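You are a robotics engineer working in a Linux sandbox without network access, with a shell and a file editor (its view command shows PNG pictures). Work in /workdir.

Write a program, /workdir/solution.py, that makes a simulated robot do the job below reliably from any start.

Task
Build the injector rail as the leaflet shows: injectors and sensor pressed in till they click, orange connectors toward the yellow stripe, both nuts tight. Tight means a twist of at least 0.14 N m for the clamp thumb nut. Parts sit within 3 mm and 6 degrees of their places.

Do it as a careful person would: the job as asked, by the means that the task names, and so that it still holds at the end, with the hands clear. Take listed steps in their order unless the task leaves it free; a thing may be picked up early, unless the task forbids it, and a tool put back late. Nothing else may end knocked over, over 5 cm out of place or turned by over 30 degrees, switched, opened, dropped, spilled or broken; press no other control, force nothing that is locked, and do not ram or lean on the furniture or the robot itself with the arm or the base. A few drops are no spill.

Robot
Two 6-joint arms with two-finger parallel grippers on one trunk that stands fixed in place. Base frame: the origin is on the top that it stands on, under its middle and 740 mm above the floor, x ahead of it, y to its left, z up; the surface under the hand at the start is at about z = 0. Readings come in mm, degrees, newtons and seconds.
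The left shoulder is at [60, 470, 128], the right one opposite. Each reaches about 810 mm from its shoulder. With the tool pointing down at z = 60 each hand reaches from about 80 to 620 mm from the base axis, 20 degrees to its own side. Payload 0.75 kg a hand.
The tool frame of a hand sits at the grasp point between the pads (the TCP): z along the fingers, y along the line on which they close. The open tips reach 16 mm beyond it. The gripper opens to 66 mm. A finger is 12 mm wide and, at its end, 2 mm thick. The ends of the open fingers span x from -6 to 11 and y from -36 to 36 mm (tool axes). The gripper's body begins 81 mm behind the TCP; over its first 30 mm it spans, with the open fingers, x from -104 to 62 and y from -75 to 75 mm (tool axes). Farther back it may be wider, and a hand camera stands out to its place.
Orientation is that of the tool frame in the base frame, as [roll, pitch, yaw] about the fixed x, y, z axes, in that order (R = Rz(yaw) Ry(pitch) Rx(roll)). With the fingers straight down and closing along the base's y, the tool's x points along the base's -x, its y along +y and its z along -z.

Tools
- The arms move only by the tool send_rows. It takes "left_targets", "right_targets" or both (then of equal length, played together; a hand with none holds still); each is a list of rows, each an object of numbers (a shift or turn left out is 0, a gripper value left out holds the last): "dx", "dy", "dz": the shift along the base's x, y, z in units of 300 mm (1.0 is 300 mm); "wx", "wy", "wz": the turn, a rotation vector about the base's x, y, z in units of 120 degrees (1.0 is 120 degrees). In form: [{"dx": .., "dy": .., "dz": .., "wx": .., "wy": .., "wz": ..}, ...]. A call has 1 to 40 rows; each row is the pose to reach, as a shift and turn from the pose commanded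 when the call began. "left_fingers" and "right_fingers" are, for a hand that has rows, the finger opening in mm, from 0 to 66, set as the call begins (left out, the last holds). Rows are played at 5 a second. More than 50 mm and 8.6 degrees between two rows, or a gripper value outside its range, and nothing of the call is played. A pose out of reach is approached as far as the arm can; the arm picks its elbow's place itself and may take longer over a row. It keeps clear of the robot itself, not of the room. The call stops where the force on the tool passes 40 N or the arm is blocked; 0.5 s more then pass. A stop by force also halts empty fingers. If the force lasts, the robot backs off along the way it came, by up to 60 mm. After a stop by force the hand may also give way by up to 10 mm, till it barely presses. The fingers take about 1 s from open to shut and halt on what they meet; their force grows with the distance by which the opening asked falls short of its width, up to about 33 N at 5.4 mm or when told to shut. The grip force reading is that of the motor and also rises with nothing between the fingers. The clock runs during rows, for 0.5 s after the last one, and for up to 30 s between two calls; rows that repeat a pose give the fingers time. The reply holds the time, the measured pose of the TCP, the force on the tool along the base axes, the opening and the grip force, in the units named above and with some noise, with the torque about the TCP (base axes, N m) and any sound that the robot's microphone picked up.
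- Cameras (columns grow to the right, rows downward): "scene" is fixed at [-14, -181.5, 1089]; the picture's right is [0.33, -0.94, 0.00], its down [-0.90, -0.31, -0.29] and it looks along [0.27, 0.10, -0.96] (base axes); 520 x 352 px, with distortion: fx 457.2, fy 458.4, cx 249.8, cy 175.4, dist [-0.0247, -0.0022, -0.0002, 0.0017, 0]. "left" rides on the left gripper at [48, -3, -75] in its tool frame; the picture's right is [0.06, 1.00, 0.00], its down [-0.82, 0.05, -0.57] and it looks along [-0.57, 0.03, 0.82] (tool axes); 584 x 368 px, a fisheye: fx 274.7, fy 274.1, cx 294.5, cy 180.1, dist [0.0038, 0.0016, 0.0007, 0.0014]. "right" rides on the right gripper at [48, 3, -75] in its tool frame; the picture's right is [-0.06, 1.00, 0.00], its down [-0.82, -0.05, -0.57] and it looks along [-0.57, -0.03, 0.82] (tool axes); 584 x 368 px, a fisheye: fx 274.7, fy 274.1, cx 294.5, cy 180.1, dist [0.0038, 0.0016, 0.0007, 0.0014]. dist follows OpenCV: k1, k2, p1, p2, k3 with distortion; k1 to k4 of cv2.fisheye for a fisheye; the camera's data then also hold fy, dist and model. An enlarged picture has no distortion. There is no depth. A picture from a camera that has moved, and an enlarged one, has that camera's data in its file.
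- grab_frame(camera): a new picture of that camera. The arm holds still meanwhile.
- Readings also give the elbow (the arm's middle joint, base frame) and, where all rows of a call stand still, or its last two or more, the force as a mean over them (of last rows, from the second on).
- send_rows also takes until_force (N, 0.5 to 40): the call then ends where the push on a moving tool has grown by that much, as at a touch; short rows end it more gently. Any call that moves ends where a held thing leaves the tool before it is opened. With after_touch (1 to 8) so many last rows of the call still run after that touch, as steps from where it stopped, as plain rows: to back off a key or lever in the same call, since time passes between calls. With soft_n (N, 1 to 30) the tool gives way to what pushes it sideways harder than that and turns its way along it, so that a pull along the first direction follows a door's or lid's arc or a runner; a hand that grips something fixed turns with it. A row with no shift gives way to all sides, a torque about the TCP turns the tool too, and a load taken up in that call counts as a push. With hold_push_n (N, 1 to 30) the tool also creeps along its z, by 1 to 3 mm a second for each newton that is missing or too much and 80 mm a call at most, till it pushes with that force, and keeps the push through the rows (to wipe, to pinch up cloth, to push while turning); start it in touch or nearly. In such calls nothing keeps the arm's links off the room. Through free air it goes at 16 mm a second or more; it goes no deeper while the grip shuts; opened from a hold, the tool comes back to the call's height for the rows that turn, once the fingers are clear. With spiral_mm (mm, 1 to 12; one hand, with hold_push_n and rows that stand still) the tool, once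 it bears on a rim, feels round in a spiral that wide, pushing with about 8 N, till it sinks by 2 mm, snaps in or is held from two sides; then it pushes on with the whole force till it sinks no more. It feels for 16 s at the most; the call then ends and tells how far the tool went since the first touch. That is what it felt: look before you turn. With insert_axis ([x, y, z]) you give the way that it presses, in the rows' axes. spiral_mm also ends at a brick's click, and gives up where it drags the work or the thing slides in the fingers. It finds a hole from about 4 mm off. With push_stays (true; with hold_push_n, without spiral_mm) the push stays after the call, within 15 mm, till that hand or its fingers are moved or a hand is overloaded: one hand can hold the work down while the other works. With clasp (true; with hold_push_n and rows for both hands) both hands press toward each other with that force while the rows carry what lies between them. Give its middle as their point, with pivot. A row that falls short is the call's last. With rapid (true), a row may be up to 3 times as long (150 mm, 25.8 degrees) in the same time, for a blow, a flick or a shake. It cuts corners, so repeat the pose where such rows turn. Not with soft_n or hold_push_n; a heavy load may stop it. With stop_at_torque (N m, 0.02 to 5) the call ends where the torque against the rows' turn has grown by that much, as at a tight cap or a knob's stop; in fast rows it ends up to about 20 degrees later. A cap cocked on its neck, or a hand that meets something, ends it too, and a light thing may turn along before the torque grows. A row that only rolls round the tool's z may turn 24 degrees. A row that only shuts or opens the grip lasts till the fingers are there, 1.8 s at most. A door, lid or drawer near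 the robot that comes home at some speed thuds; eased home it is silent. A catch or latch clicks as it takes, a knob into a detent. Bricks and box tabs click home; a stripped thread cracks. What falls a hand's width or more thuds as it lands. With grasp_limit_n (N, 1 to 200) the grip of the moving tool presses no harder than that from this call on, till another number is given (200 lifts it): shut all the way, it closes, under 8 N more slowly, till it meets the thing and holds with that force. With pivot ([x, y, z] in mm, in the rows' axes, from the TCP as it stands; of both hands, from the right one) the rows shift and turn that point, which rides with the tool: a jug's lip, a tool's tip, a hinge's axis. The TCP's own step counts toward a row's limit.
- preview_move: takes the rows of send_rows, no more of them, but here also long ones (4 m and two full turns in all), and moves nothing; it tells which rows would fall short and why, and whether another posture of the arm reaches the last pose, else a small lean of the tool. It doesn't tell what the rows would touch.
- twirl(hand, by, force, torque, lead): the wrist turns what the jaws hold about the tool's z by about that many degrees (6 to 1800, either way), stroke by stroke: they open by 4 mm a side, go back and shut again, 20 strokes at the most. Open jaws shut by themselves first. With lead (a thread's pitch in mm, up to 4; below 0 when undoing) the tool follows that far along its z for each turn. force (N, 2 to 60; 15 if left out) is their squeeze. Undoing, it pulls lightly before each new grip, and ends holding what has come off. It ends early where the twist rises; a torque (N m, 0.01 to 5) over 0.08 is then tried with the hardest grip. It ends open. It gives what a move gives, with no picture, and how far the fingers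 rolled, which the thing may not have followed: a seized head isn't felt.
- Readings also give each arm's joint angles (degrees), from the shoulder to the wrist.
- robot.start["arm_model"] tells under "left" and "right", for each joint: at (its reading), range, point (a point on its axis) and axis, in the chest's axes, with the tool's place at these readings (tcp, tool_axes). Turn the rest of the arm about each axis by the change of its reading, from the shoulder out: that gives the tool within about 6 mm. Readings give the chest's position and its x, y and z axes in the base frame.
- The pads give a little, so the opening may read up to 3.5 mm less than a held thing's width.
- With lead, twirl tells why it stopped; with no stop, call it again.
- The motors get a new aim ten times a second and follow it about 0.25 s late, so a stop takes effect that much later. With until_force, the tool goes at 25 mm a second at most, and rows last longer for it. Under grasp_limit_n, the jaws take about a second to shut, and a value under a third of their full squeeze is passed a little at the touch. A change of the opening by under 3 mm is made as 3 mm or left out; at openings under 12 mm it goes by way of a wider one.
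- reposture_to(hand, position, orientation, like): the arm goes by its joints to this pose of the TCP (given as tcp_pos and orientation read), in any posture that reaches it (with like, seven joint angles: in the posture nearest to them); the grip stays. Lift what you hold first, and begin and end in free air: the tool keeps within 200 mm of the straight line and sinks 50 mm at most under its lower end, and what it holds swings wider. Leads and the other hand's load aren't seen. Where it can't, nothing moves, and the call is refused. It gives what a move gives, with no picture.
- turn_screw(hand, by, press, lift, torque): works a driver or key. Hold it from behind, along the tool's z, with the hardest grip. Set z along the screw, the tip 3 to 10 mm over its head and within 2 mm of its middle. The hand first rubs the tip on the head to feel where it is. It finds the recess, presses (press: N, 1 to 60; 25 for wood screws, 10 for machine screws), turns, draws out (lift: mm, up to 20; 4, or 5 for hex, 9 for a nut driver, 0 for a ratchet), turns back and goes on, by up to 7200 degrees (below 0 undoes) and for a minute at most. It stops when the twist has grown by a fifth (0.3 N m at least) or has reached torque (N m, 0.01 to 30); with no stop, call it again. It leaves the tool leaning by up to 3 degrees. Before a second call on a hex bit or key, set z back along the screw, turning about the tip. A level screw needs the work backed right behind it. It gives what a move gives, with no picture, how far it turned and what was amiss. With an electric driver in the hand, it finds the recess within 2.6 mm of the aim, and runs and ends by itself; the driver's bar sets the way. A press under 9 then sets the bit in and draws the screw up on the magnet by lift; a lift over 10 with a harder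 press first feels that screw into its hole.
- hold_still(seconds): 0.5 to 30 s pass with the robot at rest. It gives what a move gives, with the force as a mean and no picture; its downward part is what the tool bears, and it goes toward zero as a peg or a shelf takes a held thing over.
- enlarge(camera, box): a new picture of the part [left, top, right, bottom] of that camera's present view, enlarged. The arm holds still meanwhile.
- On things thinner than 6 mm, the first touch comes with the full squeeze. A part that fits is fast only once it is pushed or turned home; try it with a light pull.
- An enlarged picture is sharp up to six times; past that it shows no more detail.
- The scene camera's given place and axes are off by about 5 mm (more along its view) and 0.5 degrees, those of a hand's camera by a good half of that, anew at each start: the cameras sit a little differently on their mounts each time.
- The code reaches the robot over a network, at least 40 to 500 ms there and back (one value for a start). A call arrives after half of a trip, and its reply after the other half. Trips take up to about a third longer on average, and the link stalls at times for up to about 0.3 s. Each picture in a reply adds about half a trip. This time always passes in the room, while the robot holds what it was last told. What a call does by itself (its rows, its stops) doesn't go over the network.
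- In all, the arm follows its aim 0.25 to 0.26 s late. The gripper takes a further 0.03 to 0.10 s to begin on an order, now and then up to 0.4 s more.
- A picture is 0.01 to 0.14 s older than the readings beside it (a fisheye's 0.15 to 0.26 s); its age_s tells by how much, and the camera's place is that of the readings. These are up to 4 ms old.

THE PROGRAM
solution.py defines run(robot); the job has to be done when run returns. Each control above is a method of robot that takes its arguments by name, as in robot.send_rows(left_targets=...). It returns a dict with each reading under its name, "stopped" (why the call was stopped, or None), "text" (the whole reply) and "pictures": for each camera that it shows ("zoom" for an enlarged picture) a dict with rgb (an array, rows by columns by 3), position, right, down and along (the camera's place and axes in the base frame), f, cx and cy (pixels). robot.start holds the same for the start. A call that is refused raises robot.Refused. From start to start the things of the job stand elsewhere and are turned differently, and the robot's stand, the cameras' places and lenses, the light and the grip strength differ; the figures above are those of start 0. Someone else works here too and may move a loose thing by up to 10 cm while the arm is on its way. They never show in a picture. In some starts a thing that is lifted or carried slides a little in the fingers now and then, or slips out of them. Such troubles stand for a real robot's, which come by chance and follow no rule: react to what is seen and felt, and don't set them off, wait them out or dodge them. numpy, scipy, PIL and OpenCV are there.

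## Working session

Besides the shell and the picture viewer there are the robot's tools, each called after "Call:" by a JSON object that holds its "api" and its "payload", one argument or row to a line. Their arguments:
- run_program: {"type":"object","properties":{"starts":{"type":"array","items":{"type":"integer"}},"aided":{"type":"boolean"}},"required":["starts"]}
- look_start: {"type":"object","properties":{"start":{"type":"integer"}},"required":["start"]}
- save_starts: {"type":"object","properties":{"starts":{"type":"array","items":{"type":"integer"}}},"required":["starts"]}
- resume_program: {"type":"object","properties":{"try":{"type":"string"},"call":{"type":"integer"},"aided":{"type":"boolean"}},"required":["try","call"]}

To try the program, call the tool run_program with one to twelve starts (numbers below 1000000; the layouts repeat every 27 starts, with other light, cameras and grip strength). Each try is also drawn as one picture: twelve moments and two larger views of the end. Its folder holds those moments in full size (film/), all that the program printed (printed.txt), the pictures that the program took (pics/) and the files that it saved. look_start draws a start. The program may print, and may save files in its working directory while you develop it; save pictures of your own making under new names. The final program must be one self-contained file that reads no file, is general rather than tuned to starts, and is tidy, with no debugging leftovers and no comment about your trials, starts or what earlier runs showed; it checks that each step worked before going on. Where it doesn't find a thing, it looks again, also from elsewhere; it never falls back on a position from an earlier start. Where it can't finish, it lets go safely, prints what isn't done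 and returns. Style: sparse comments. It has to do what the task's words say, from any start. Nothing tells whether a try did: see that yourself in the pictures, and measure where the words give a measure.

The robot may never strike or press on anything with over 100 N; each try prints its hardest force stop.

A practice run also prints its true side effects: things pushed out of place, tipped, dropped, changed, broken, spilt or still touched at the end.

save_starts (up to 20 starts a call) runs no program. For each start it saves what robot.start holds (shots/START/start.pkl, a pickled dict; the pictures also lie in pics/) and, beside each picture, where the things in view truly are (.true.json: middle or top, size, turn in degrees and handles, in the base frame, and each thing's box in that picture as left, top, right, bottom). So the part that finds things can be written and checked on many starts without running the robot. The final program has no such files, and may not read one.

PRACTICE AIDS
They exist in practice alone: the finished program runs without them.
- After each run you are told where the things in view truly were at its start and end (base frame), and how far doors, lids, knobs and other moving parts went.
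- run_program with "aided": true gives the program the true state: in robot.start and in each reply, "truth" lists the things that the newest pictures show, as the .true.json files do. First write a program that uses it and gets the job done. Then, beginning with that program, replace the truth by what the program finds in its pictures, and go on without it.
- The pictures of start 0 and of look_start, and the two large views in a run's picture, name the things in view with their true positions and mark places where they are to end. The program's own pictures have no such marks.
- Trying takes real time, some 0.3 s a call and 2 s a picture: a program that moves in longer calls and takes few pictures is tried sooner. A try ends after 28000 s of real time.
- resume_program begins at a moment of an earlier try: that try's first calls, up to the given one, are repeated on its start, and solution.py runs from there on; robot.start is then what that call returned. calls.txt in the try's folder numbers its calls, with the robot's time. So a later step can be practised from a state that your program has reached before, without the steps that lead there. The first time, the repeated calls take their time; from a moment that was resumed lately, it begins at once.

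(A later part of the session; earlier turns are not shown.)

View /workdir/view/b.png

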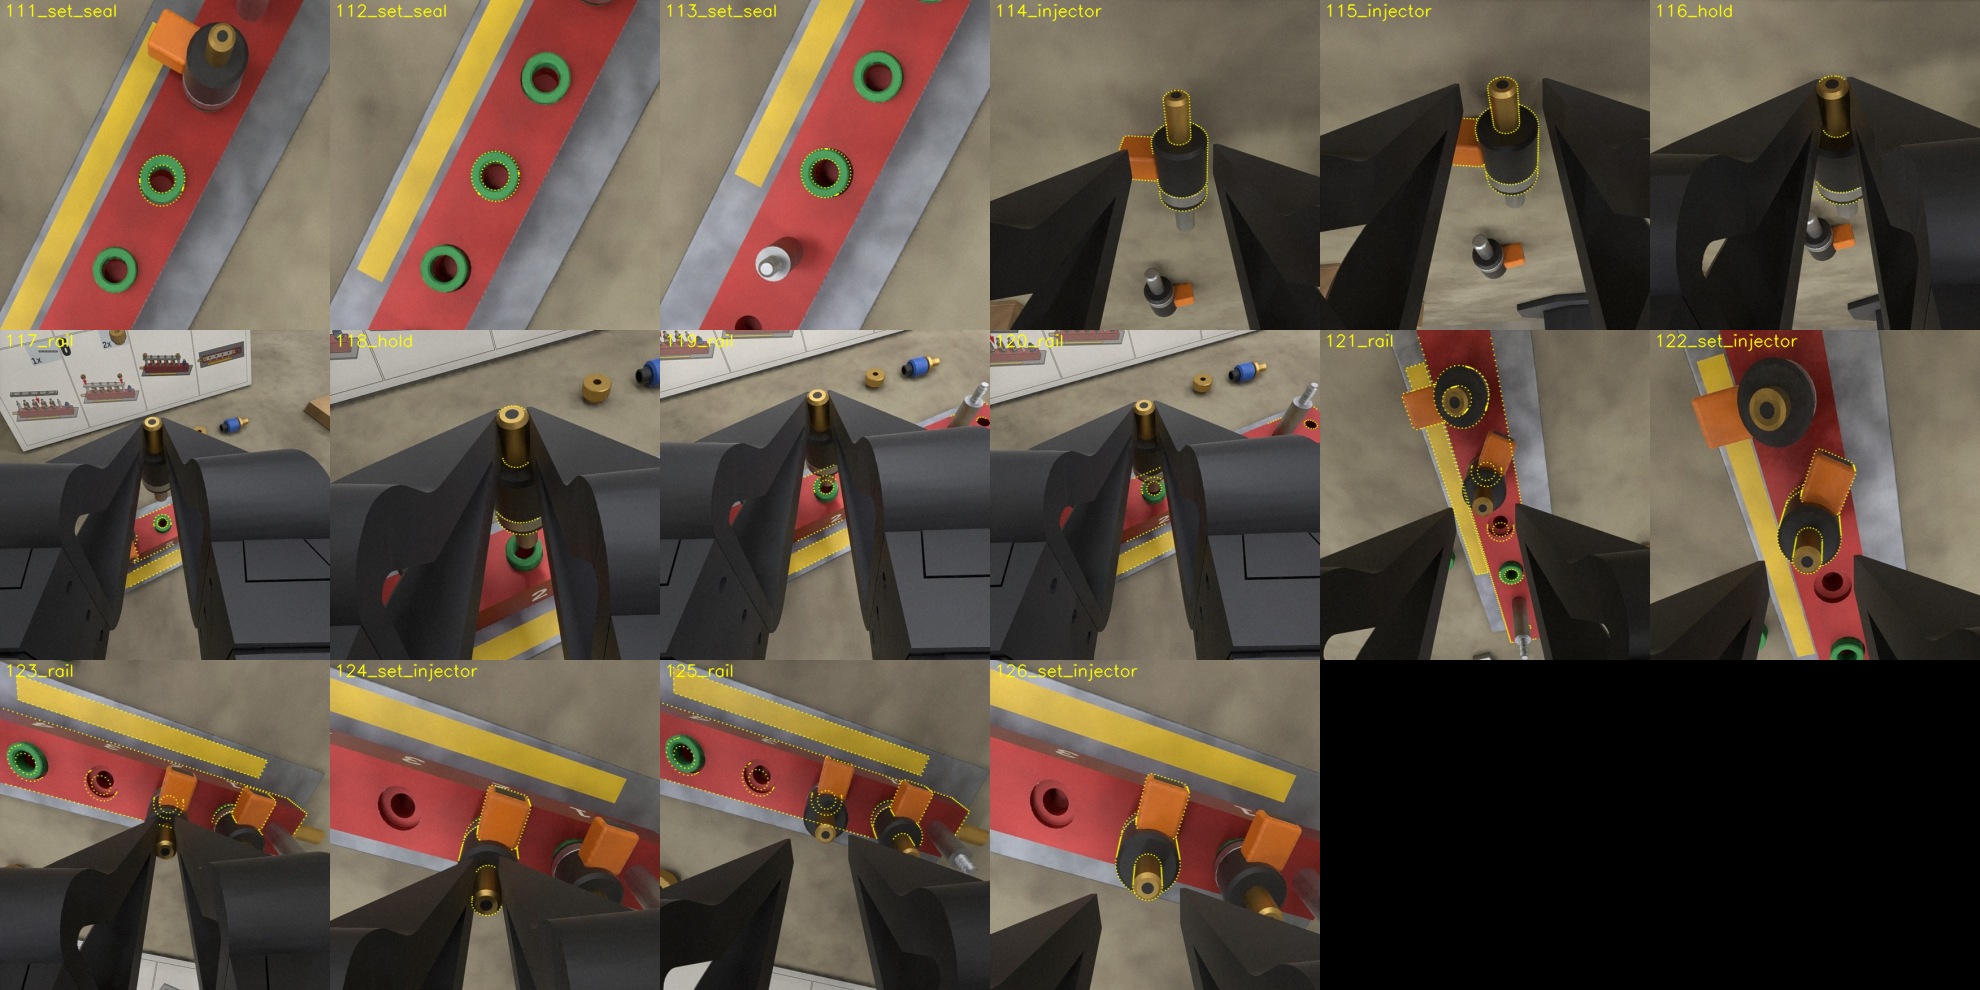

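View /workdir/view/a.png

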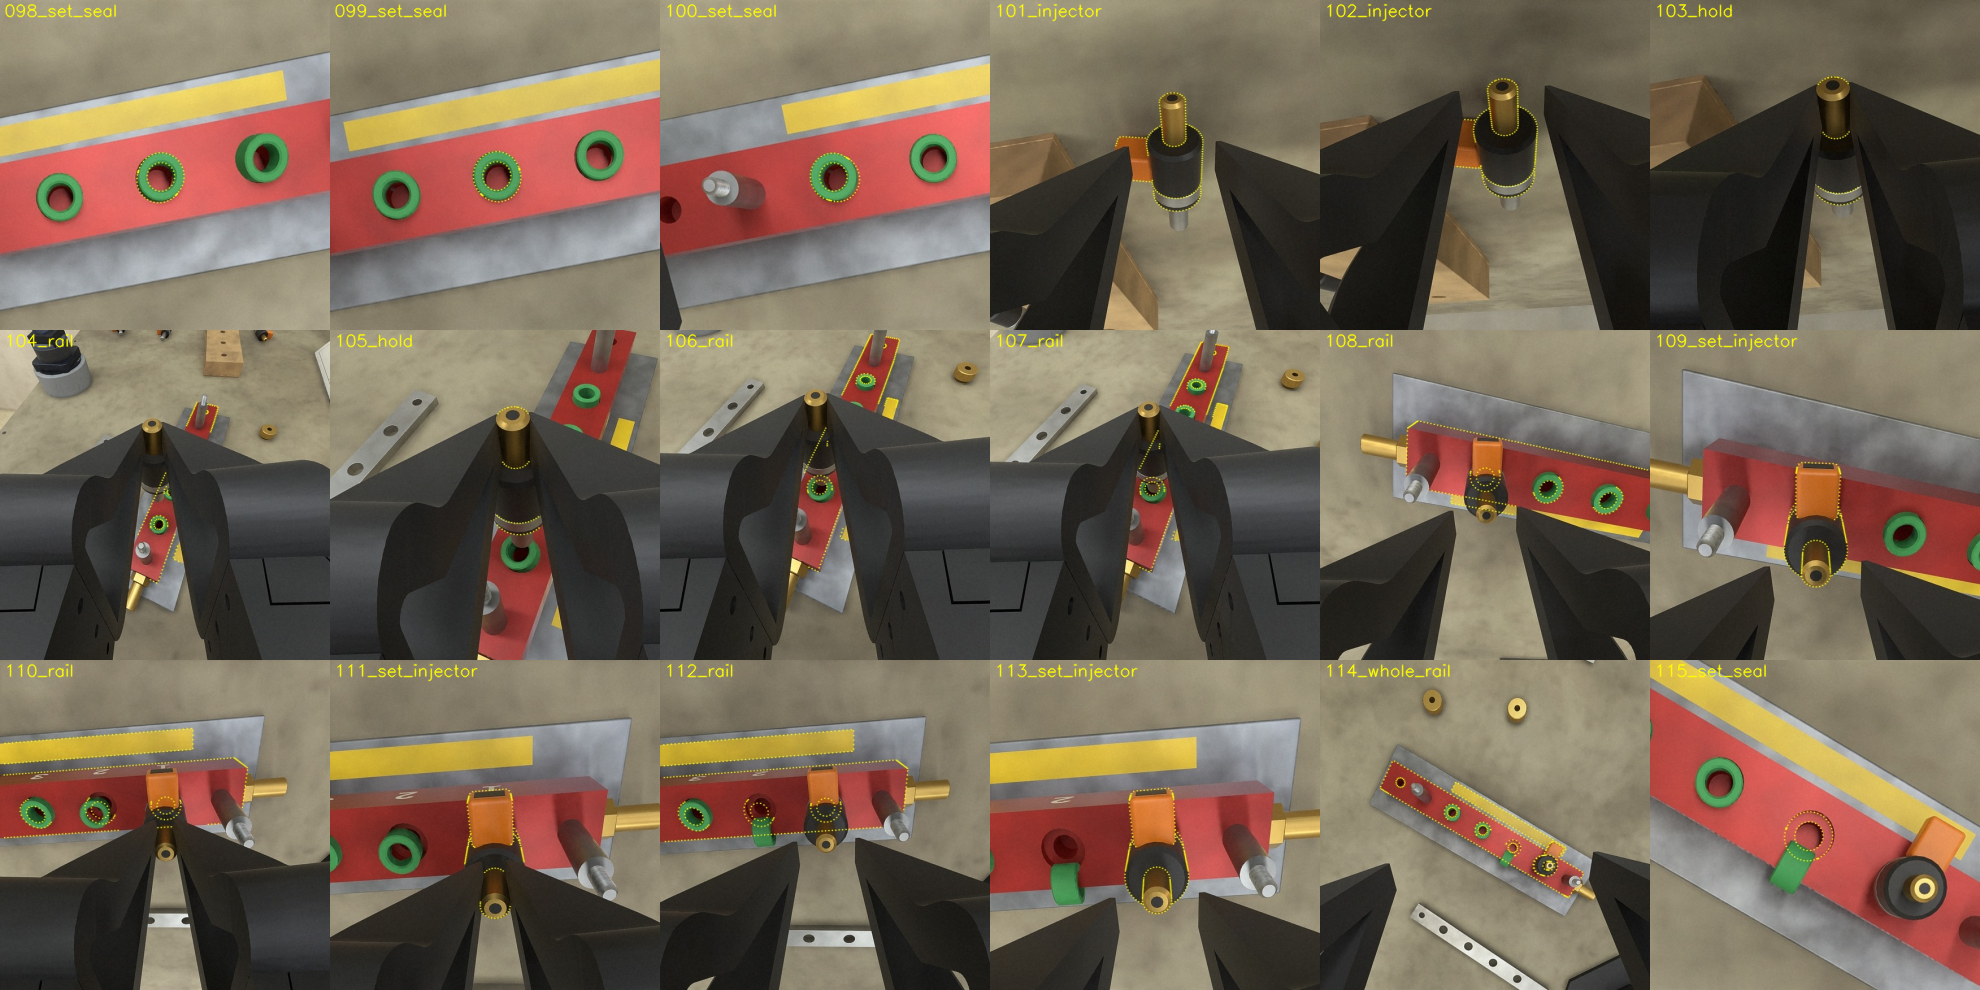

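```bash
cd /workdir; wc -l src/*.py; cat src/a_geom.py src/b_vision.py
```

```text
  149 src/a_geom.py
  139 src/b_vision.py
  261 src/c_arm.py
   75 src/d_room.py
  139 src/e_detect.py
   54 src/e_zcalib.py
   96 src/f_move.py
  144 src/g_plan.py
  284 src/h_find.py
  565 src/i_job.py
 1906 total
"""Builds the injector rail: seals, injectors, sensor, clamp bar and thumb nuts."""
import itertools
from contextlib import suppress
from functools import cached_property, partial

import cv2
import numpy as np
from numpy.linalg import inv, norm
from scipy.spatial import ConvexHull

# ---------------------------------------------------------------- geometry (mm, degrees)

X, Y, Z = np.eye(3)


def turn(vector):
    return cv2.Rodrigues(np.radians(np.asarray(vector, float)))[0]


def angles(R):
    return np.degrees(cv2.Rodrigues(np.ascontiguousarray(R[:3, :3]))[0].ravel())


def pose(R=None, p=None):
    T = np.eye(4)
    if R is not None:
        T[:3, :3] = R
    if p is not None:
        T[:3, 3] = p
    return T


def shift(x, y, z):
    return pose(None, (x, y, z))


def spin(vector):
    return pose(turn(vector))


def apply(T, points):
    return np.asarray(points) @ T[:3, :3].T + T[:3, 3]


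def unit(v):
    return v / (norm(v) + 1e-12)


def wrap(a):
    return (a + 180) % 360 - 180


def heading(v):
    return np.degrees(np.arctan2(v[1], v[0]))


def between(a, b):
    return np.degrees(np.arccos(np.clip(unit(a) @ unit(b), -1, 1)))


def swing(a, b):
    """The least turn that takes direction a to direction b."""
    return turn(unit(np.cross(a, b)) * between(a, b))


def nudge(T, x, centre=(0, 0, 0)):
    """T shifted by x[:3] and turned by x[3:] about its own point centre."""
    R, c = turn(x[3:]), apply(T, centre)
    return pose(R, c - R @ c + x[:3]) @ T


def difference(A, B, centre=(0, 0, 0)):
    return np.r_[apply(A, centre) - apply(B, centre), angles(A[:3, :3] @ B[:3, :3].T)]


def spread_along(R, sigmas):
    """The covariance of a pose whose shifts and turns along the axes R have these spreads."""
    A = np.kron(np.eye(2), R[:3, :3]) * sigmas
    return A @ A.T


def downward(yaw=0, pitch=0, roll=0):
    return turn(Z * yaw) @ np.diag([-1., 1, -1]) @ turn(Y * pitch) @ turn(X * roll)


def ring(r, z, x=0, y=0, n=40):
    a = np.arange(n) * 2 * np.pi / n
    return np.c_[x + r * np.cos(a), y + r * np.sin(a), np.full(n, z)]


class Solid:
    """A convex piece, or the rim of a hole; with a colour, its outline is looked for in pictures."""

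    def __init__(self, points, colour=None):
        self.points, self.colour = np.array(points, float), colour
        self.planes = None if colour in ('lit', 'lit green') else np.unique(ConvexHull(self.points).equations.round(5), axis=0)


def hole(r, z, colour, x=0):
    return Solid(ring(r, z, x), colour)


def lathe(profile, colour=None, x=0):
    return Solid(np.vstack([ring(r, z, x) for r, z in profile]), colour)


def rod(r, z0, z1, colour=None, x=0):
    return lathe([(r, z0), (r, z1)], colour, x)


def box(xs, ys, zs, colour=None):
    return Solid(list(itertools.product(xs, ys, zs)), colour)


def rounded_box(xs, ys, zs, r, colour):
    corner = [(.4 * r, 0), (.8 * r, .2 * r), (r, .8 * r)]
    P = lathe([(a, zs[0] + b) for a, b in corner] + [(a, zs[1] - b) for a, b in corner[::-1]]).points
    P[:, :2] += np.where(P[:, :2] > 0, (xs[1] - r, ys[1] - r), (xs[0] + r, ys[0] + r))
    return Solid(P, colour)


# ---------------------------------------------------------------- the parts, each in its own frame

PORTS, STUDS, SENSOR_PORT = (-60, -20, 20, 60), (-94, 94), 128
RAIL_TOP, SHOULDER, STUD_TOP = 34, 75, 90
PLACES = {'seal': PORTS, 'injector': PORTS, 'sensor': [SENSOR_PORT], 'bar': [0], 'nut': STUDS}  # in the leaflet's order
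SHAPES = {
    'rail': [box((-108, 146), (-16.85, 16.85), (4, RAIL_TOP), 'red'), box((-80, 80), (-36, -24), (3.9, 4.1), 'yellow'),
             box((-125, 163), (-40, 40), (0, 3.8)), box((-138, -108), (-9, 9), (10, 28)), hole(5, RAIL_TOP, 'lit', SENSOR_PORT)]
            + [hole(9.2, RAIL_TOP, 'lit', x) for x in PORTS]
            + [rod(r, z0, z1, None, x) for x in STUDS for r, z0, z1 in ((6.3, RAIL_TOP, SHOULDER), (3, SHOULDER, STUD_TOP))],
    'seal': [lathe([(8.2, 0), (9, .8), (9, 10.2), (8.2, 11)], 'green'), hole(5.35, 10.1, 'lit green')],
    'injector': [rod(5, 0, 26), lathe([(9.5, 25.8), (11.05, 27.4), (11.05, 30)], 'black'), rod(11, 30, 36.8),
                 lathe([(11.05, 36.8), (11.05, 58.9), (9.5, 60.5)], 'black'), lathe([(4.5, 60.5), (4.5, 77.3), (3.8, 78)], 'brass'),
                 rounded_box((-7.3, 7.3), (9, 25.45), (41.4, 54.1), 1.9, 'orange')],
    'sensor': [lathe([(3.9, 0), (4.9, 1), (4.9, 14.2)], 'brass'), lathe([(9.8, 14.2), (10.35, 14.8), (10.35, 18.4), (9.8, 19)], 'brass'),
               lathe([(8.4, 19), (10.35, 21), (10.35, 35.9), (8.1, 38.2)], 'blue'), lathe([(5.9, 38.2), (5.9, 45.5), (5.4, 46)], 'black')],
    'bar': [box((-106, 106), (-11, 11), (0, 8), 'steel')] + [hole(5.4, 8, 'lit', x) for x in PORTS] + [hole(3.5, 8, 'lit', x) for x in STUDS],
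    'nut': [lathe([(10.5, 4.7), (11, 5.2), (11, 15.5), (10.5, 16)], 'brass'), rod(8, 0, 4.7, 'brass'), hole(3.3, 16, 'lit'), hole(3.3, 0, 'lit')],
}


def fingers(opening, tips_only=False):
    blade = [(16, (-1.65, 8.3), (0, 1.85)), (-20, (-16.4, 16.9), (4.6, 13.8))] + [(-48, (-28, 27), (6, 29))] * (not tips_only)
    slide = [(-52, (-28, 10), (8, 70)), (-80, (-28, 27), (8, 70))]
    return [Solid([(x, s * (opening / 2 + y), z) for z, xs, ys in levels for x in xs for y in ys], 'black')
            for levels in [blade] + [slide] * (not tips_only) for s in (-1, 1)]


# ---------------------------------------------------------------- pictures


class Picture:
    def __init__(self, data):
        self.data, self.rgb, self.f = data, data['rgb'], data['f']
        self.given = pose(np.array([data['right'], data['down'], data['along']]).T, data['position'])
        self.pose = self.given
        self.maps = {}

    def project(self, points):
        """Pixels of points in the camera's frame."""
        c, d = np.atleast_2d(points), self.data
        r = np.hypot(c[:, 0], c[:, 1]) + 1e-9
        if d.get('model') == 'fisheye':
            t = np.arctan2(r, c[:, 2])
            gain = t * np.polyval(np.r_[d['dist'][::-1], 1], t * t) / r
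        else:
            gain = 1 / np.maximum(c[:, 2], 1e-3)
            if 'dist' in d:
                gain = gain * np.polyval([d['dist'][1], d['dist'][0], 1], np.minimum(r * gain, 1) ** 2)
        return c[:, :2] * gain[:, None] * [self.f, d.get('fy', self.f)] + [d['cx'], d['cy']]

    def feature(self, colour):
        """A map that is higher on that colour than on what surrounds it."""
        if colour not in self.maps:
            image = cv2.GaussianBlur(self.rgb.astype('f4'), (0, 0), .8) + 12
            R, G, B = (image / 100).transpose(2, 0, 1)
            r, g, b = np.log(image).transpose(2, 0, 1)
            self.maps[colour] = {'red': R - G, 'orange': 1.5 * np.minimum(R - G, 2.5 * (G - B)), 'yellow': G - B, 'brass': 2 * (G - B),
                                 'green': 1.5 * (g - r).clip(-.05), 'blue': b - r, 'steel': 3 * (b - r), 'wood': 3 * (r - b),
                                 'black': -(r + g + b) / 3, 'lit': r, 'lit green': g}[colour]
        return self.maps[colour]

    def edges(self, pixels, normals, colours, blur):
        """How sharply each colour falls off outward at pixels (points x trials x 2), from -1 to 1."""
        out = np.zeros(pixels.shape[:2], 'f4')
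        for colour in set(colours):
            key, rows = (colour, round(blur, 1)), colours == colour
            if key not in self.maps:
                soft = cv2.GaussianBlur(self.feature(colour), (0, 0), blur)
                self.maps[key] = np.dstack([cv2.Sobel(soft, -1, 1, 0), cv2.Sobel(soft, -1, 0, 1)]) * np.float32(-.31 * np.hypot(blur, 1.2))
            slope = cv2.remap(self.maps[key], pixels[rows].astype('f4'), None, cv2.INTER_LINEAR)
            out[rows] = (slope * normals[rows, None]).sum(2)
        return out / (np.abs(out) + .15)


def hidden(points, eye, solids, margin):
    out = np.zeros(len(points), bool)
    for s in solids:
        if s.planes is not None:
            a = points @ s.planes[:, :3].T + s.planes[:, 3] - margin
            b = (eye - points) @ s.planes[:, :3].T
            t = -a / np.where(np.abs(b) < 1e-9, 1e-9, b)
            out |= np.where(b < 0, t, 0).max(1).clip(0) < np.where(b >= 0, t, 1).min(1)
    return out


def outline(shape, T, picture, screens=()):
    """The visible outline of a shape at T in the camera's frame: points, pixels, outward normals, colours."""
    P, D, C = [np.zeros((0, 3))], [np.zeros((0, 3))], []
    for s in shape:
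        c = apply(T, s.points)
        if s.colour is None or c[:, 2].max() < 20:
            continue
        hull = cv2.convexHull((1000 * c[:, :2] / c[:, 2:].clip(5)).astype('f4'), returnPoints=False)[:, 0]
        a, b = s.points[hull], s.points[np.roll(hull, -1)]
        length = norm(b - a, axis=1)
        end = np.cumsum(length)
        n = int(np.clip(end[-1] * picture.f / norm(c, axis=1).min() / 6, 16, 300))
        at = (np.arange(n) + .5) * end[-1] / n
        k = np.searchsorted(end, at)
        along = (b - a)[k] / length[k, None]
        P.append(b[k] - along * (end[k] - at)[:, None])
        D.append(-along if s.planes is None else along)
        C += [s.colour] * n
    P, D, C = np.vstack(P), np.vstack(D), np.array(C, str)
    c = apply(T, P)
    u = picture.project(c)
    t = picture.project(apply(T, P + .05 * D)) - u
    N = np.c_[t[:, 1], -t[:, 0]] / (norm(t, axis=1)[:, None] + 1e-12)
    keep = (c[:, 2] > 10) & (u > 4).all(1) & (u < np.array(picture.rgb.shape[1::-1]) - 5).all(1)
    eye, rim = inv(T)[:3, 3], np.char.startswith(C, 'lit') * np.sign(P[:, 2] - 1)
    keep[keep] = ~hidden((P + Z * rim[:, None])[keep], eye, shape, -.15)
    brass = keep & (C == 'brass')
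    keep[brass] = ~hidden(P[brass], 2 * P[brass] - eye, [s for s in shape if s.colour == 'brass'], -.15)
    for solids, S in screens:
        keep[keep] = ~hidden(apply(inv(S), c[keep]), inv(S)[:3, 3], solids, .4)
    return P[keep], u[keep], N[keep], C[keep]


class Fit:
    """Fits a shape's outline to a picture, from a guess with the given spread (mm, degrees; base axes).

    T is the pose in the base frame, count the outline's points in view, score the share of them found within slack,
    info how well the picture fixes the pose, and spread the doubt that is left.
    """

    def __init__(self, shape, guess, picture, screens=(), reach=6., spread=(5, 5, 5, 3, 3, 3), centre=None, slack=.25):
        self.T, self.score, self.count, self.centre = guess, 0., 0, np.zeros(3)
        eye = inv(picture.pose)
        screens = [(solids, eye @ S) for solids, S in screens]
        P, u, N, C = outline(shape, eye @ guess, picture, screens)
        if len(P) < 12:
            return
        self.centre = centre = P.mean(0) if centre is None else np.asarray(centre, float)
        scale = picture.f / norm(apply(eye @ guess, centre))
        prior = np.diag(1 / np.array(spread, float) ** 2) if np.ndim(spread) == 1 else inv(spread)
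        T = guess
        if reach * scale > 5:
            step = max(1.2, reach * scale / 25)
            g = np.arange(-reach * scale, reach * scale + .1, step)
            grid = np.stack(np.meshgrid(g, g), -1).reshape(-1, 2)
            score = picture.edges(u[:, None] + grid, N, C, max(step, .5 * scale)).clip(0).mean(0)
            best = grid[(score * (1 - .15 * (grid ** 2).sum(1) / (reach * scale) ** 2)).argmax()]
            c = apply(guess, centre)
            J = (picture.project(apply(eye, c + np.eye(3))) - picture.project(apply(eye, c))).T
            T = shift(*np.linalg.solve(100 * J.T @ J + prior[:3, :3], 100 * J.T @ best)) @ guess
        for span in np.maximum(np.array([2.5, 2, 1.3, .8, .5, .4]).clip(0, reach) * scale, [4, 4, 3, 3, 2.5, 2]):
            P, u, N, C = outline(shape, eye @ T, picture, screens)
            if len(P) < 12:
                return
            t = np.linspace(-span, span, 41)
            S = picture.edges(u[:, None] + t[:, None] * N[:, None], N, C, max(.7, span / 8))
            S[:, 1:-1] *= (S[:, 1:-1] >= S[:, :-2]) & (S[:, 1:-1] > S[:, 2:])
            S = S[:, 1:-1] * (1 - .4 * (t[1:-1] / span) ** 2)
            d, sure = t[1:-1][S.argmax(1)], (2 * S.max(1) - .3).clip(0, 1)
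            J = np.stack([((picture.project(apply(eye @ nudge(T, .01 * e, centre), P)) - u) * N).sum(1) * 100 for e in np.eye(6)], 1)
            pull, x = prior @ difference(T, guess, centre), np.zeros(6)
            for tolerance in span / np.array([1, 2, 3, 4]):
                H = J.T * sure / (1 + ((d - J @ x) / tolerance) ** 2) ** 2 / max(2, span / 2) ** 2
                x = np.linalg.solve(H @ J + prior, H @ d - pull)
            T = nudge(T, x, centre)
        found = (sure > .2) & (np.abs(d - J @ x) < max(1.2, slack * scale, picture.f / 650))
        self.shares = {colour: found[C == colour].mean() for colour in set(C)}
        self.score = np.average(list(self.shares.values()), weights=[(C == colour).sum() ** .5 for colour in self.shares])
        self.T, self.count, self.info, self.spread = T, len(P), H @ J, inv(H @ J + prior)
```

```bash
cd /workdir; cat src/c_arm.py src/d_room.py
```

```text
# ---------------------------------------------------------------- the arms

UPPER_ARM, FOREARM, HAND, CRANK = 305.94, 300., 199.8, 11.31
LOWEST, HIGHEST = np.array([-165, -95, 22, -165, 12, -170]), np.array([165, 66, 172, 165, 123, 170])
# A soft joint's command less its angle, as it turns down and up: by friction alone, and per 100 mm of lever under gravity.
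LAG = np.array([[-.16, -.35, -.63, -.14, -.24, -.18], [.14, .38, .05, .14, .16, .1]])
SAG = np.array([[0, -.52, 0, -.46, -.18, 0], [0, -.15, 0, -.46, -.26, 0]])
STIFFNESS = np.array([2.9, 4.2, 7.2, 1.5, 4.5, .7])  # N m per degree
SHOULDER_JOINT, ROLL_JOINT = np.eye(6)[[1, 5]]
PAD = 3.3  # the middle of the fingertips along the tool's x
BITE = (PAD, 0, 12)  # where a held part swivels between the pads


class Trouble(Exception):
    """A step did not work out."""


class Stopped(Trouble):
    """The robot broke a move off."""


class Missing(Trouble):
    """A thing is not to be seen where it was."""


def skeleton(q):
    """Elbow, wrist and tool pose, from the shoulder."""
    R = turn(Z * q[0])
    elbow = (R @ turn(Y * (q[1] + CRANK)))[:, 2] * UPPER_ARM
    R = R @ turn(Y * (q[1] + q[2]))
    wrist = elbow + R[:, 2] * FOREARM
    R = R @ turn(Z * q[3]) @ turn(Y * q[4]) @ turn(Z * q[5])
    return elbow, wrist, pose(R, wrist + R[:, 2] * HAND)


def joints(T):
    """The joint angles for one tool pose, or for a stack of them."""
    x, y, z = np.moveaxis(T[..., :3, 3] - T[..., :3, 2] * HAND, -1, 0)
    waist = np.arctan2(y, x)
    bend = np.arccos(np.clip((x * x + y * y + z * z - UPPER_ARM ** 2 - FOREARM ** 2) / (2 * UPPER_ARM * FOREARM), -1, 1))
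    lean = np.arctan2(np.hypot(x, y), z) - np.arctan2(FOREARM * np.sin(bend), UPPER_ARM + FOREARM * np.cos(bend))
    a, b, c = np.moveaxis(T[..., :3, :3], (-2, -1), (0, 1))
    a, b = np.cos(waist) * a + np.sin(waist) * b, np.cos(waist) * b - np.sin(waist) * a
    a, c = np.cos(lean + bend) * a - np.sin(lean + bend) * c, np.sin(lean + bend) * a + np.cos(lean + bend) * c
    q = np.stack([waist, lean, bend, np.arctan2(b[2], a[2]), np.arccos(np.clip(c[2], -1, 1)), np.arctan2(c[1], -c[0])], -1)
    return np.degrees(q) + (0, -CRANK, CRANK, 0, 0, 0)


def levers(q):
    elbow, wrist, T = skeleton(q)
    forearm, side = unit(wrist - elbow), turn(Z * q[0])[:, 1]
    hand = np.cross(Z, T[:3, 2])
    return np.array([0, np.cross(Z, .2 * elbow + .8 * wrist + 50 * T[:3, 2]) @ side / 100, 0, hand @ forearm, hand @ unit(np.cross(forearm, T[:3, 2])), 0])


class Arm:
    """Poses are true ones: the readings, put right by error (joint offsets, base shift, camera mount) and by the height felt at a spot."""

    def __init__(self, robot, side):
        self.robot, self.side, self.sign = robot, side, 1 if side == 'left' else -1
        self.base, self.wall = shift(60, 470 * self.sign, 128), np.inf
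        self.error, self.felt = np.zeros(15), 0.
        self.lens = Picture(robot.start['pictures'][side])
        self.note(robot.start)
        self.bracket = inv(self.tool) @ self.lens.given
        self.lag, self.heard = LAG.copy(), ''
        self.held, self.hold, self.taken_at, self.parked = None, None, None, False
        self.recall()

    def note(self, reply):
        r, p, y = reply[self.side + '_orientation']
        self.q = joints(inv(self.base) @ pose(turn(Z * y) @ turn(Y * p) @ turn(X * r), reply[self.side + '_tcp_pos']))
        self.carrier = None
        self.opening, self.squeeze, self.force, self.torque = (
            np.array(reply[self.side + key]) for key in ('_opening', '_finger_force', '_force', '_ft_torque'))
        self.reply = reply #dev

    def recall(self):
        """Works out the commanded posture from the motors' effort, after the robot has changed it."""
        self.aim, self.doubt = self.pushing(self.q, -self.force, -self.torque), 1.

    def tool_at(self, q, error=None):
        e = self.error if error is None else error
        return shift(*e[6:9] + Z * self.felt) @ self.base @ skeleton(q + e[:6])[2]

    def mount(self, error=None):
        e = self.error if error is None else error
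        return self.bracket @ pose(turn(e[12:]), e[9:12])

    @property
    def tool(self):
        return self.tool_at(self.q)

    def solve(self, T):
        return wrap(joints(shift(*-self.error[6:9] - Z * self.felt - self.base[:3, 3]) @ T) - self.error[:6])

    def elbow_room(self, q):
        """The gap between the elbow and the wall on the left."""
        return self.wall - 25 - self.base[1, 3] - UPPER_ARM * np.sin(np.radians(q[..., 1] + CRANK)) * np.sin(np.radians(q[..., 0]))

    def reaches(self, T, spare=0):
        q = self.solve(T)
        return bool((q > LOWEST + spare).all() and (q < HIGHEST - spare).all() and self.elbow_room(q) > 22 + 5 * spare)

    def within_reach(self, T):
        """T, leaning outward about the fingertips as far as the arm is too short for it."""
        for _ in range(80):
            if self.solve(T)[2] > LOWEST[2]:
                break
            T = nudge(T, np.r_[0, 0, 0, .4 * unit(np.cross(T[:3, 2], T[:3, 3] - self.base[:3, 3]))], BITE)
        return T

    def play(self, path, opening=None, **options):
        """Commands joint postures as rows; false if they ended at the torque asked for."""
        for first in range(0, len(path), 40):
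            start, rows = skeleton(self.aim)[2], []
            for q in path[first:first + 40]:
                d = difference(skeleton(q)[2], start) / np.repeat((300, 120), 3)
                rows.append(dict(zip(('dx', 'dy', 'dz', 'wx', 'wy', 'wz'), d.tolist())))
            if opening is not None:
                options[self.side + '_fingers'] = float(opening)
            reply = self.robot.send_rows(**{self.side + '_targets': rows}, **options)
            self.note(reply)
            self.aim, why = q, reply['stopped']
            self.heard += reply['text'].partition('heard:')[2].partition('\n')[0]
            if why:
                log('  STOP', why, self.force, self.reply[self.side + '_ft_torque']) #dev
                self.note(self.robot.send_rows(**{self.side + '_targets': [{}] * 2}))
                self.recall()
                if 'stop_at_torque' not in options:
                    raise Stopped('the %s arm was stopped: %s' % (self.side, why))
                return False
            if 'out of reach' in reply['text']:
                log('  SHORT', difference(self.tool, self.tool_at(q)), self.q) #dev
                self.recall()
                if norm(difference(self.tool, self.tool_at(q))[:3]) > 15:
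                    raise Stopped('the %s arm fell short' % self.side)
        return True

    def steps(self, a, b, pace=40.):
        """Postures from a to b, evenly by the joints, none more than pace mm from the last."""
        n = 1
        while True:
            path = [a + (b - a) * k / n for k in range(n + 1)]
            poses = [skeleton(q)[2] for q in path]
            moves = np.array([difference(B, A) for A, B in zip(poses, poses[1:])])
            over = max(norm(moves[:, :3], axis=1).max() / pace, norm(moves[:, 3:], axis=1).max() / 7.5)
            if over <= 1:
                return path[1:]
            n = int(n * over) + 1

    def lead(self, q, way):
        """The command that brings the joints to q, each turning its way (-1, 1) or resting within its friction (0)."""
        low, high = self.lag + SAG * levers(q)
        return q + (low + high) / 2 + way * (high - low) / 2

    def jacobian(self, q, point=(0, 0, 0)):
        return np.array([difference(self.tool_at(q + .01 * e), self.tool_at(q), point) * 100 for e in np.eye(6)]).T

    def pushing(self, q, force, torque=(0, 0, 0), point=(0, 0, 0)):
        """The command with which the tool's point, blocked at q, presses with this force."""
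        return self.lead(q, 0) + np.r_[np.degrees(force) / 1000, torque] @ self.jacobian(q, point) / STIFFNESS

    def drive(self, goals, pace=40., learn=.12, relax=True):
        """Goes through these postures and comes to rest in the last; from its miss it learns the joints' lag."""
        path, last, aim, way = [], self.q, self.aim, np.zeros(6)
        for q in goals:
            if q is not last:
                way = np.sign(q - last) * (np.abs(q - last) > .02)
            ahead = self.lead(q, way)
            path += self.steps(aim, ahead, pace)
            last, aim = q, ahead
        self.play(path + [aim, aim] + [self.lead(last, 0)] * relax)
        miss = (last - self.q).clip(-.7, .7) * np.abs(way)
        self.lag = (self.lag + learn * miss * np.array([way < 0, way > 0])).clip(LAG - .9, LAG + .9)
        if learn:
            self.aim, self.doubt = self.aim - .5 * self.doubt * miss, .6 * self.doubt

    def line(self, T, pace=12., **options):
        start = self.tool
        d = difference(T, start)
        n = int(max(norm(d[:3]) / pace, norm(d[3:]) / 6)) + 1
        self.drive([self.solve(self.within_reach(nudge(start, d * k / n))) for k in range(1, n + 1)], **options)

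    def settle(self, T, point=(0, 0, 0), across=.6, along=1.2, tilt=1., tries=12):
        """Brings the tool's point to its place in T, with as few joints as will do; along is the slack on the shoulder's arc."""
        if tries and norm(difference(T, self.tool, point)[:3]) > 4:
            self.line(T, 6)
        arc = self.jacobian(self.q, point)[:, 1]
        weight = (np.eye(6) - np.outer(arc / arc[2] * (1, 1, 0, 1, 1, 1), np.eye(6)[2])) / np.c_[[across, across, along, tilt, tilt, tilt]]
        for left in range(tries, -1, -1):
            d = weight @ difference(T, self.tool, point)
            good = max(norm(d[:2]), abs(d[2]), norm(d[3:])) < 1
            if good or not left:
                return good
            J = weight @ self.jacobian(self.q, point)
            choices = []
            for moving in itertools.product((0, 1), repeat=6):
                change = np.linalg.lstsq(J * moving, d, rcond=None)[0] * moving
                choices.append((norm(d - J @ change) ** 2 + .006 * ((J * moving) ** 2).sum(), change))
            change = min(choices[1:], key=lambda c: c[0])[1]
            self.drive([self.q + change], learn=.4)

    def dipped(self, q, depth, point=(0, 0, 0)):
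        """The posture that is lower by the shoulder alone: the other joints stay stuck, so the tool keeps its line."""
        return q - SHOULDER_JOINT * depth / self.jacobian(q, point)[2, 1]

    def dip(self, depth, point=(0, 0, 0), **options):
        self.drive([self.dipped(self.q, depth, point)], pace=2.5, learn=0, **options)

    def touch(self, points):
        """Dips till the lowest of these points of the tool bears on something, and gives its height there, or None."""
        def height():
            return apply(self.tool, points)[:, 2].min()

        start, aim, rate = height(), self.lead(self.q, SHOULDER_JOINT), -self.jacobian(self.q, BITE)[2, 1]
        for angle in np.arange(.7, 16 / rate + 1, .35):
            self.play([aim + SHOULDER_JOINT * angle] * 2)
            log('      touch %.2f %.2f %.2f' % (angle, height(), angle - (start - height()) / rate), self.force) #dev
            if angle - (start - height()) / rate > .65:
                self.push(0)
                return height()

    def push(self, force, point=(0, 0, 0)):
        aim = self.pushing(self.q, -Z * force, point=point)
        self.play(self.steps(self.aim, aim, 4) + [aim] * 2)

    def roll(self, angle, pace=22., **options):
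        """Turns the last joint alone, to that angle."""
        aim = self.aim + ROLL_JOINT * (angle - self.q[5])
        return self.play(list(np.linspace(self.aim, aim, int(abs(angle - self.q[5]) / pace) + 2)[1:]) + [aim] * 2, **options)

    def grip(self, opening, force=200, rows=2):
        self.play([self.aim] * rows, opening, grasp_limit_n=force)

    @property
    def gripping(self):
        return self.opening > 4 and self.squeeze > 1

    def look(self, point=None, size=150):
        """A picture from the hand: the whole view, or size mm round a point."""
        if point is None:
            picture = Picture(self.robot.grab_frame(camera=self.side)['pictures'][self.side])
        else:
            c = apply(inv(self.tool @ self.mount()), point)
            height, width = self.lens.rgb.shape[:2]
            half = np.clip(self.lens.f * np.arctan2(size / 2, norm(c)), 45, height / 2 - 1)
            u = self.lens.project(c)[0].clip(half, (width - half - 1, height - half - 1))
            picture = Picture(self.robot.enlarge(camera=self.side, box=np.r_[u - half, u + half].tolist())['pictures']['zoom'])
        if self.carrier is None:
            self.carrier = inv(picture.given) @ self.base @ skeleton(self.q)[2]
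        self.q = picture.q = joints(inv(self.base) @ picture.given @ self.carrier)
        picture.pose = self.tool @ self.mount()
        return picture

    def view(self, point, distance, R, above=0):
        """The tool pose with axes R whose camera sees a point from that far, so many degrees above the picture's middle."""
        camera = pose(R) @ self.mount() @ spin(X * above)
        return pose(R, point - camera[:3, 2] * distance - camera[:3, 3])


# ---------------------------------------------------------------- what stands in the way

SHAPES['long block'] = [box((-100, 100), (-35, 35), (0, 32), 'wood')]
SHAPES['square block'] = [box((-30, 30), (-30, 30), (0, 20), 'wood')]
SHAPES['leaflet'] = [Solid([(x, y, z) for x in (-215, 215) for y, z in ((-6, 0), (134, 275), (197, 0))])]
SHAPES['pole'] = [rod(48, 0, 50), Solid(np.vstack([ring(32, 40), ring(60, 700, -150)]))]
SHAPES['foot'] = [rod(108, 0, 22), rod(62, 0, 170)]
SHAPES['wall'] = [box((0, 100), (-1000, 1000), (0, 900))]


def lattice(xs, ys, zs, gap):
    axes = [np.linspace(a, b, int(abs(b - a) / gap) + 2) for a, b in (xs, ys, zs)]
    P = np.array(list(itertools.product(*axes)))
    return P[((P == P.min(0)) | (P == P.max(0))).any(1)]


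def cloud(shape, gap=5):
    """Points on the edges and faces of a shape."""
    out = []
    for s in shape:
        if s.planes is not None and len(s.points) == 8:
            out.append(lattice(*zip(s.points.min(0), s.points.max(0)), gap))
        elif s.planes is not None:
            low, high = s.points[:40:4], s.points[-40::4]
            out += [s.points[::4]] + [low + (high - low) * t for t in np.linspace(0, 1, int((high - low)[0, 2] / gap) + 2)]
    return np.vstack(out)


PALM = (-30, 30), (-76, 76), (-112, -74)
HAND_BODY = np.vstack([lattice(*PALM, 12), lattice((30, 63), (-10, 10), (-95, -66), 10),
                       lattice((-105, -40), (-23, 23), (-140, -80), 14), lattice((-35, 35), (-35, 35), (-230, -112), 20)])
FINGER = np.array([(np.interp(-z, (-16, 20, 48, 74), np.array((-1.7, -16.4, -28, -22)) * (1 - a) + np.array((8.3, 16.9, 27, 22)) * a),
                    np.interp(-z, (-16, 20, 48, 74), np.array((0, 4, 6, 6)) * (1 - b) + np.array((2, 14, 24, 25)) * b), z)
                   for z in np.arange(16, -75, -4.5) for a in np.linspace(0, 1, 3 if z > 0 else 7) for b in (0, 1)])


def hand_points(opening):
    one = FINGER + Y * opening / 2
    return np.vstack([one, one * (1, -1, 1), HAND_BODY])


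class Thing:
    def __init__(self, kind, T):
        self.kind, self.T, self.shape = kind, T, SHAPES[kind]
        self.seat = None  # its pose on the rail, once it has been stood there
        self.clicked = False
        corners = np.vstack([s.points for s in self.shape])
        self.centre = (corners.min(0) + corners.max(0)) / 2
        self.radius = norm(corners - self.centre, axis=1).max()

    @cached_property
    def cloud(self):
        return cloud(self.shape)

    @property
    def middle(self):
        return apply(self.T, self.centre)

    def bottom(self, T):
        return apply(T, self.cloud)[:, 2].min()

    def distance(self, points, limit=30.):
        points = points[norm(points - self.middle, axis=1) < self.radius + limit]
        if len(points):
            points = apply(inv(self.T), points)
            for s in self.shape:
                if s.planes is not None:
                    limit = min(limit, (points @ s.planes[:, :3].T + s.planes[:, 3]).max(1).min())
        return limit


def clearance(points, things, limit=30.):
    return min([limit] + [t.distance(points, limit) for t in things])
```

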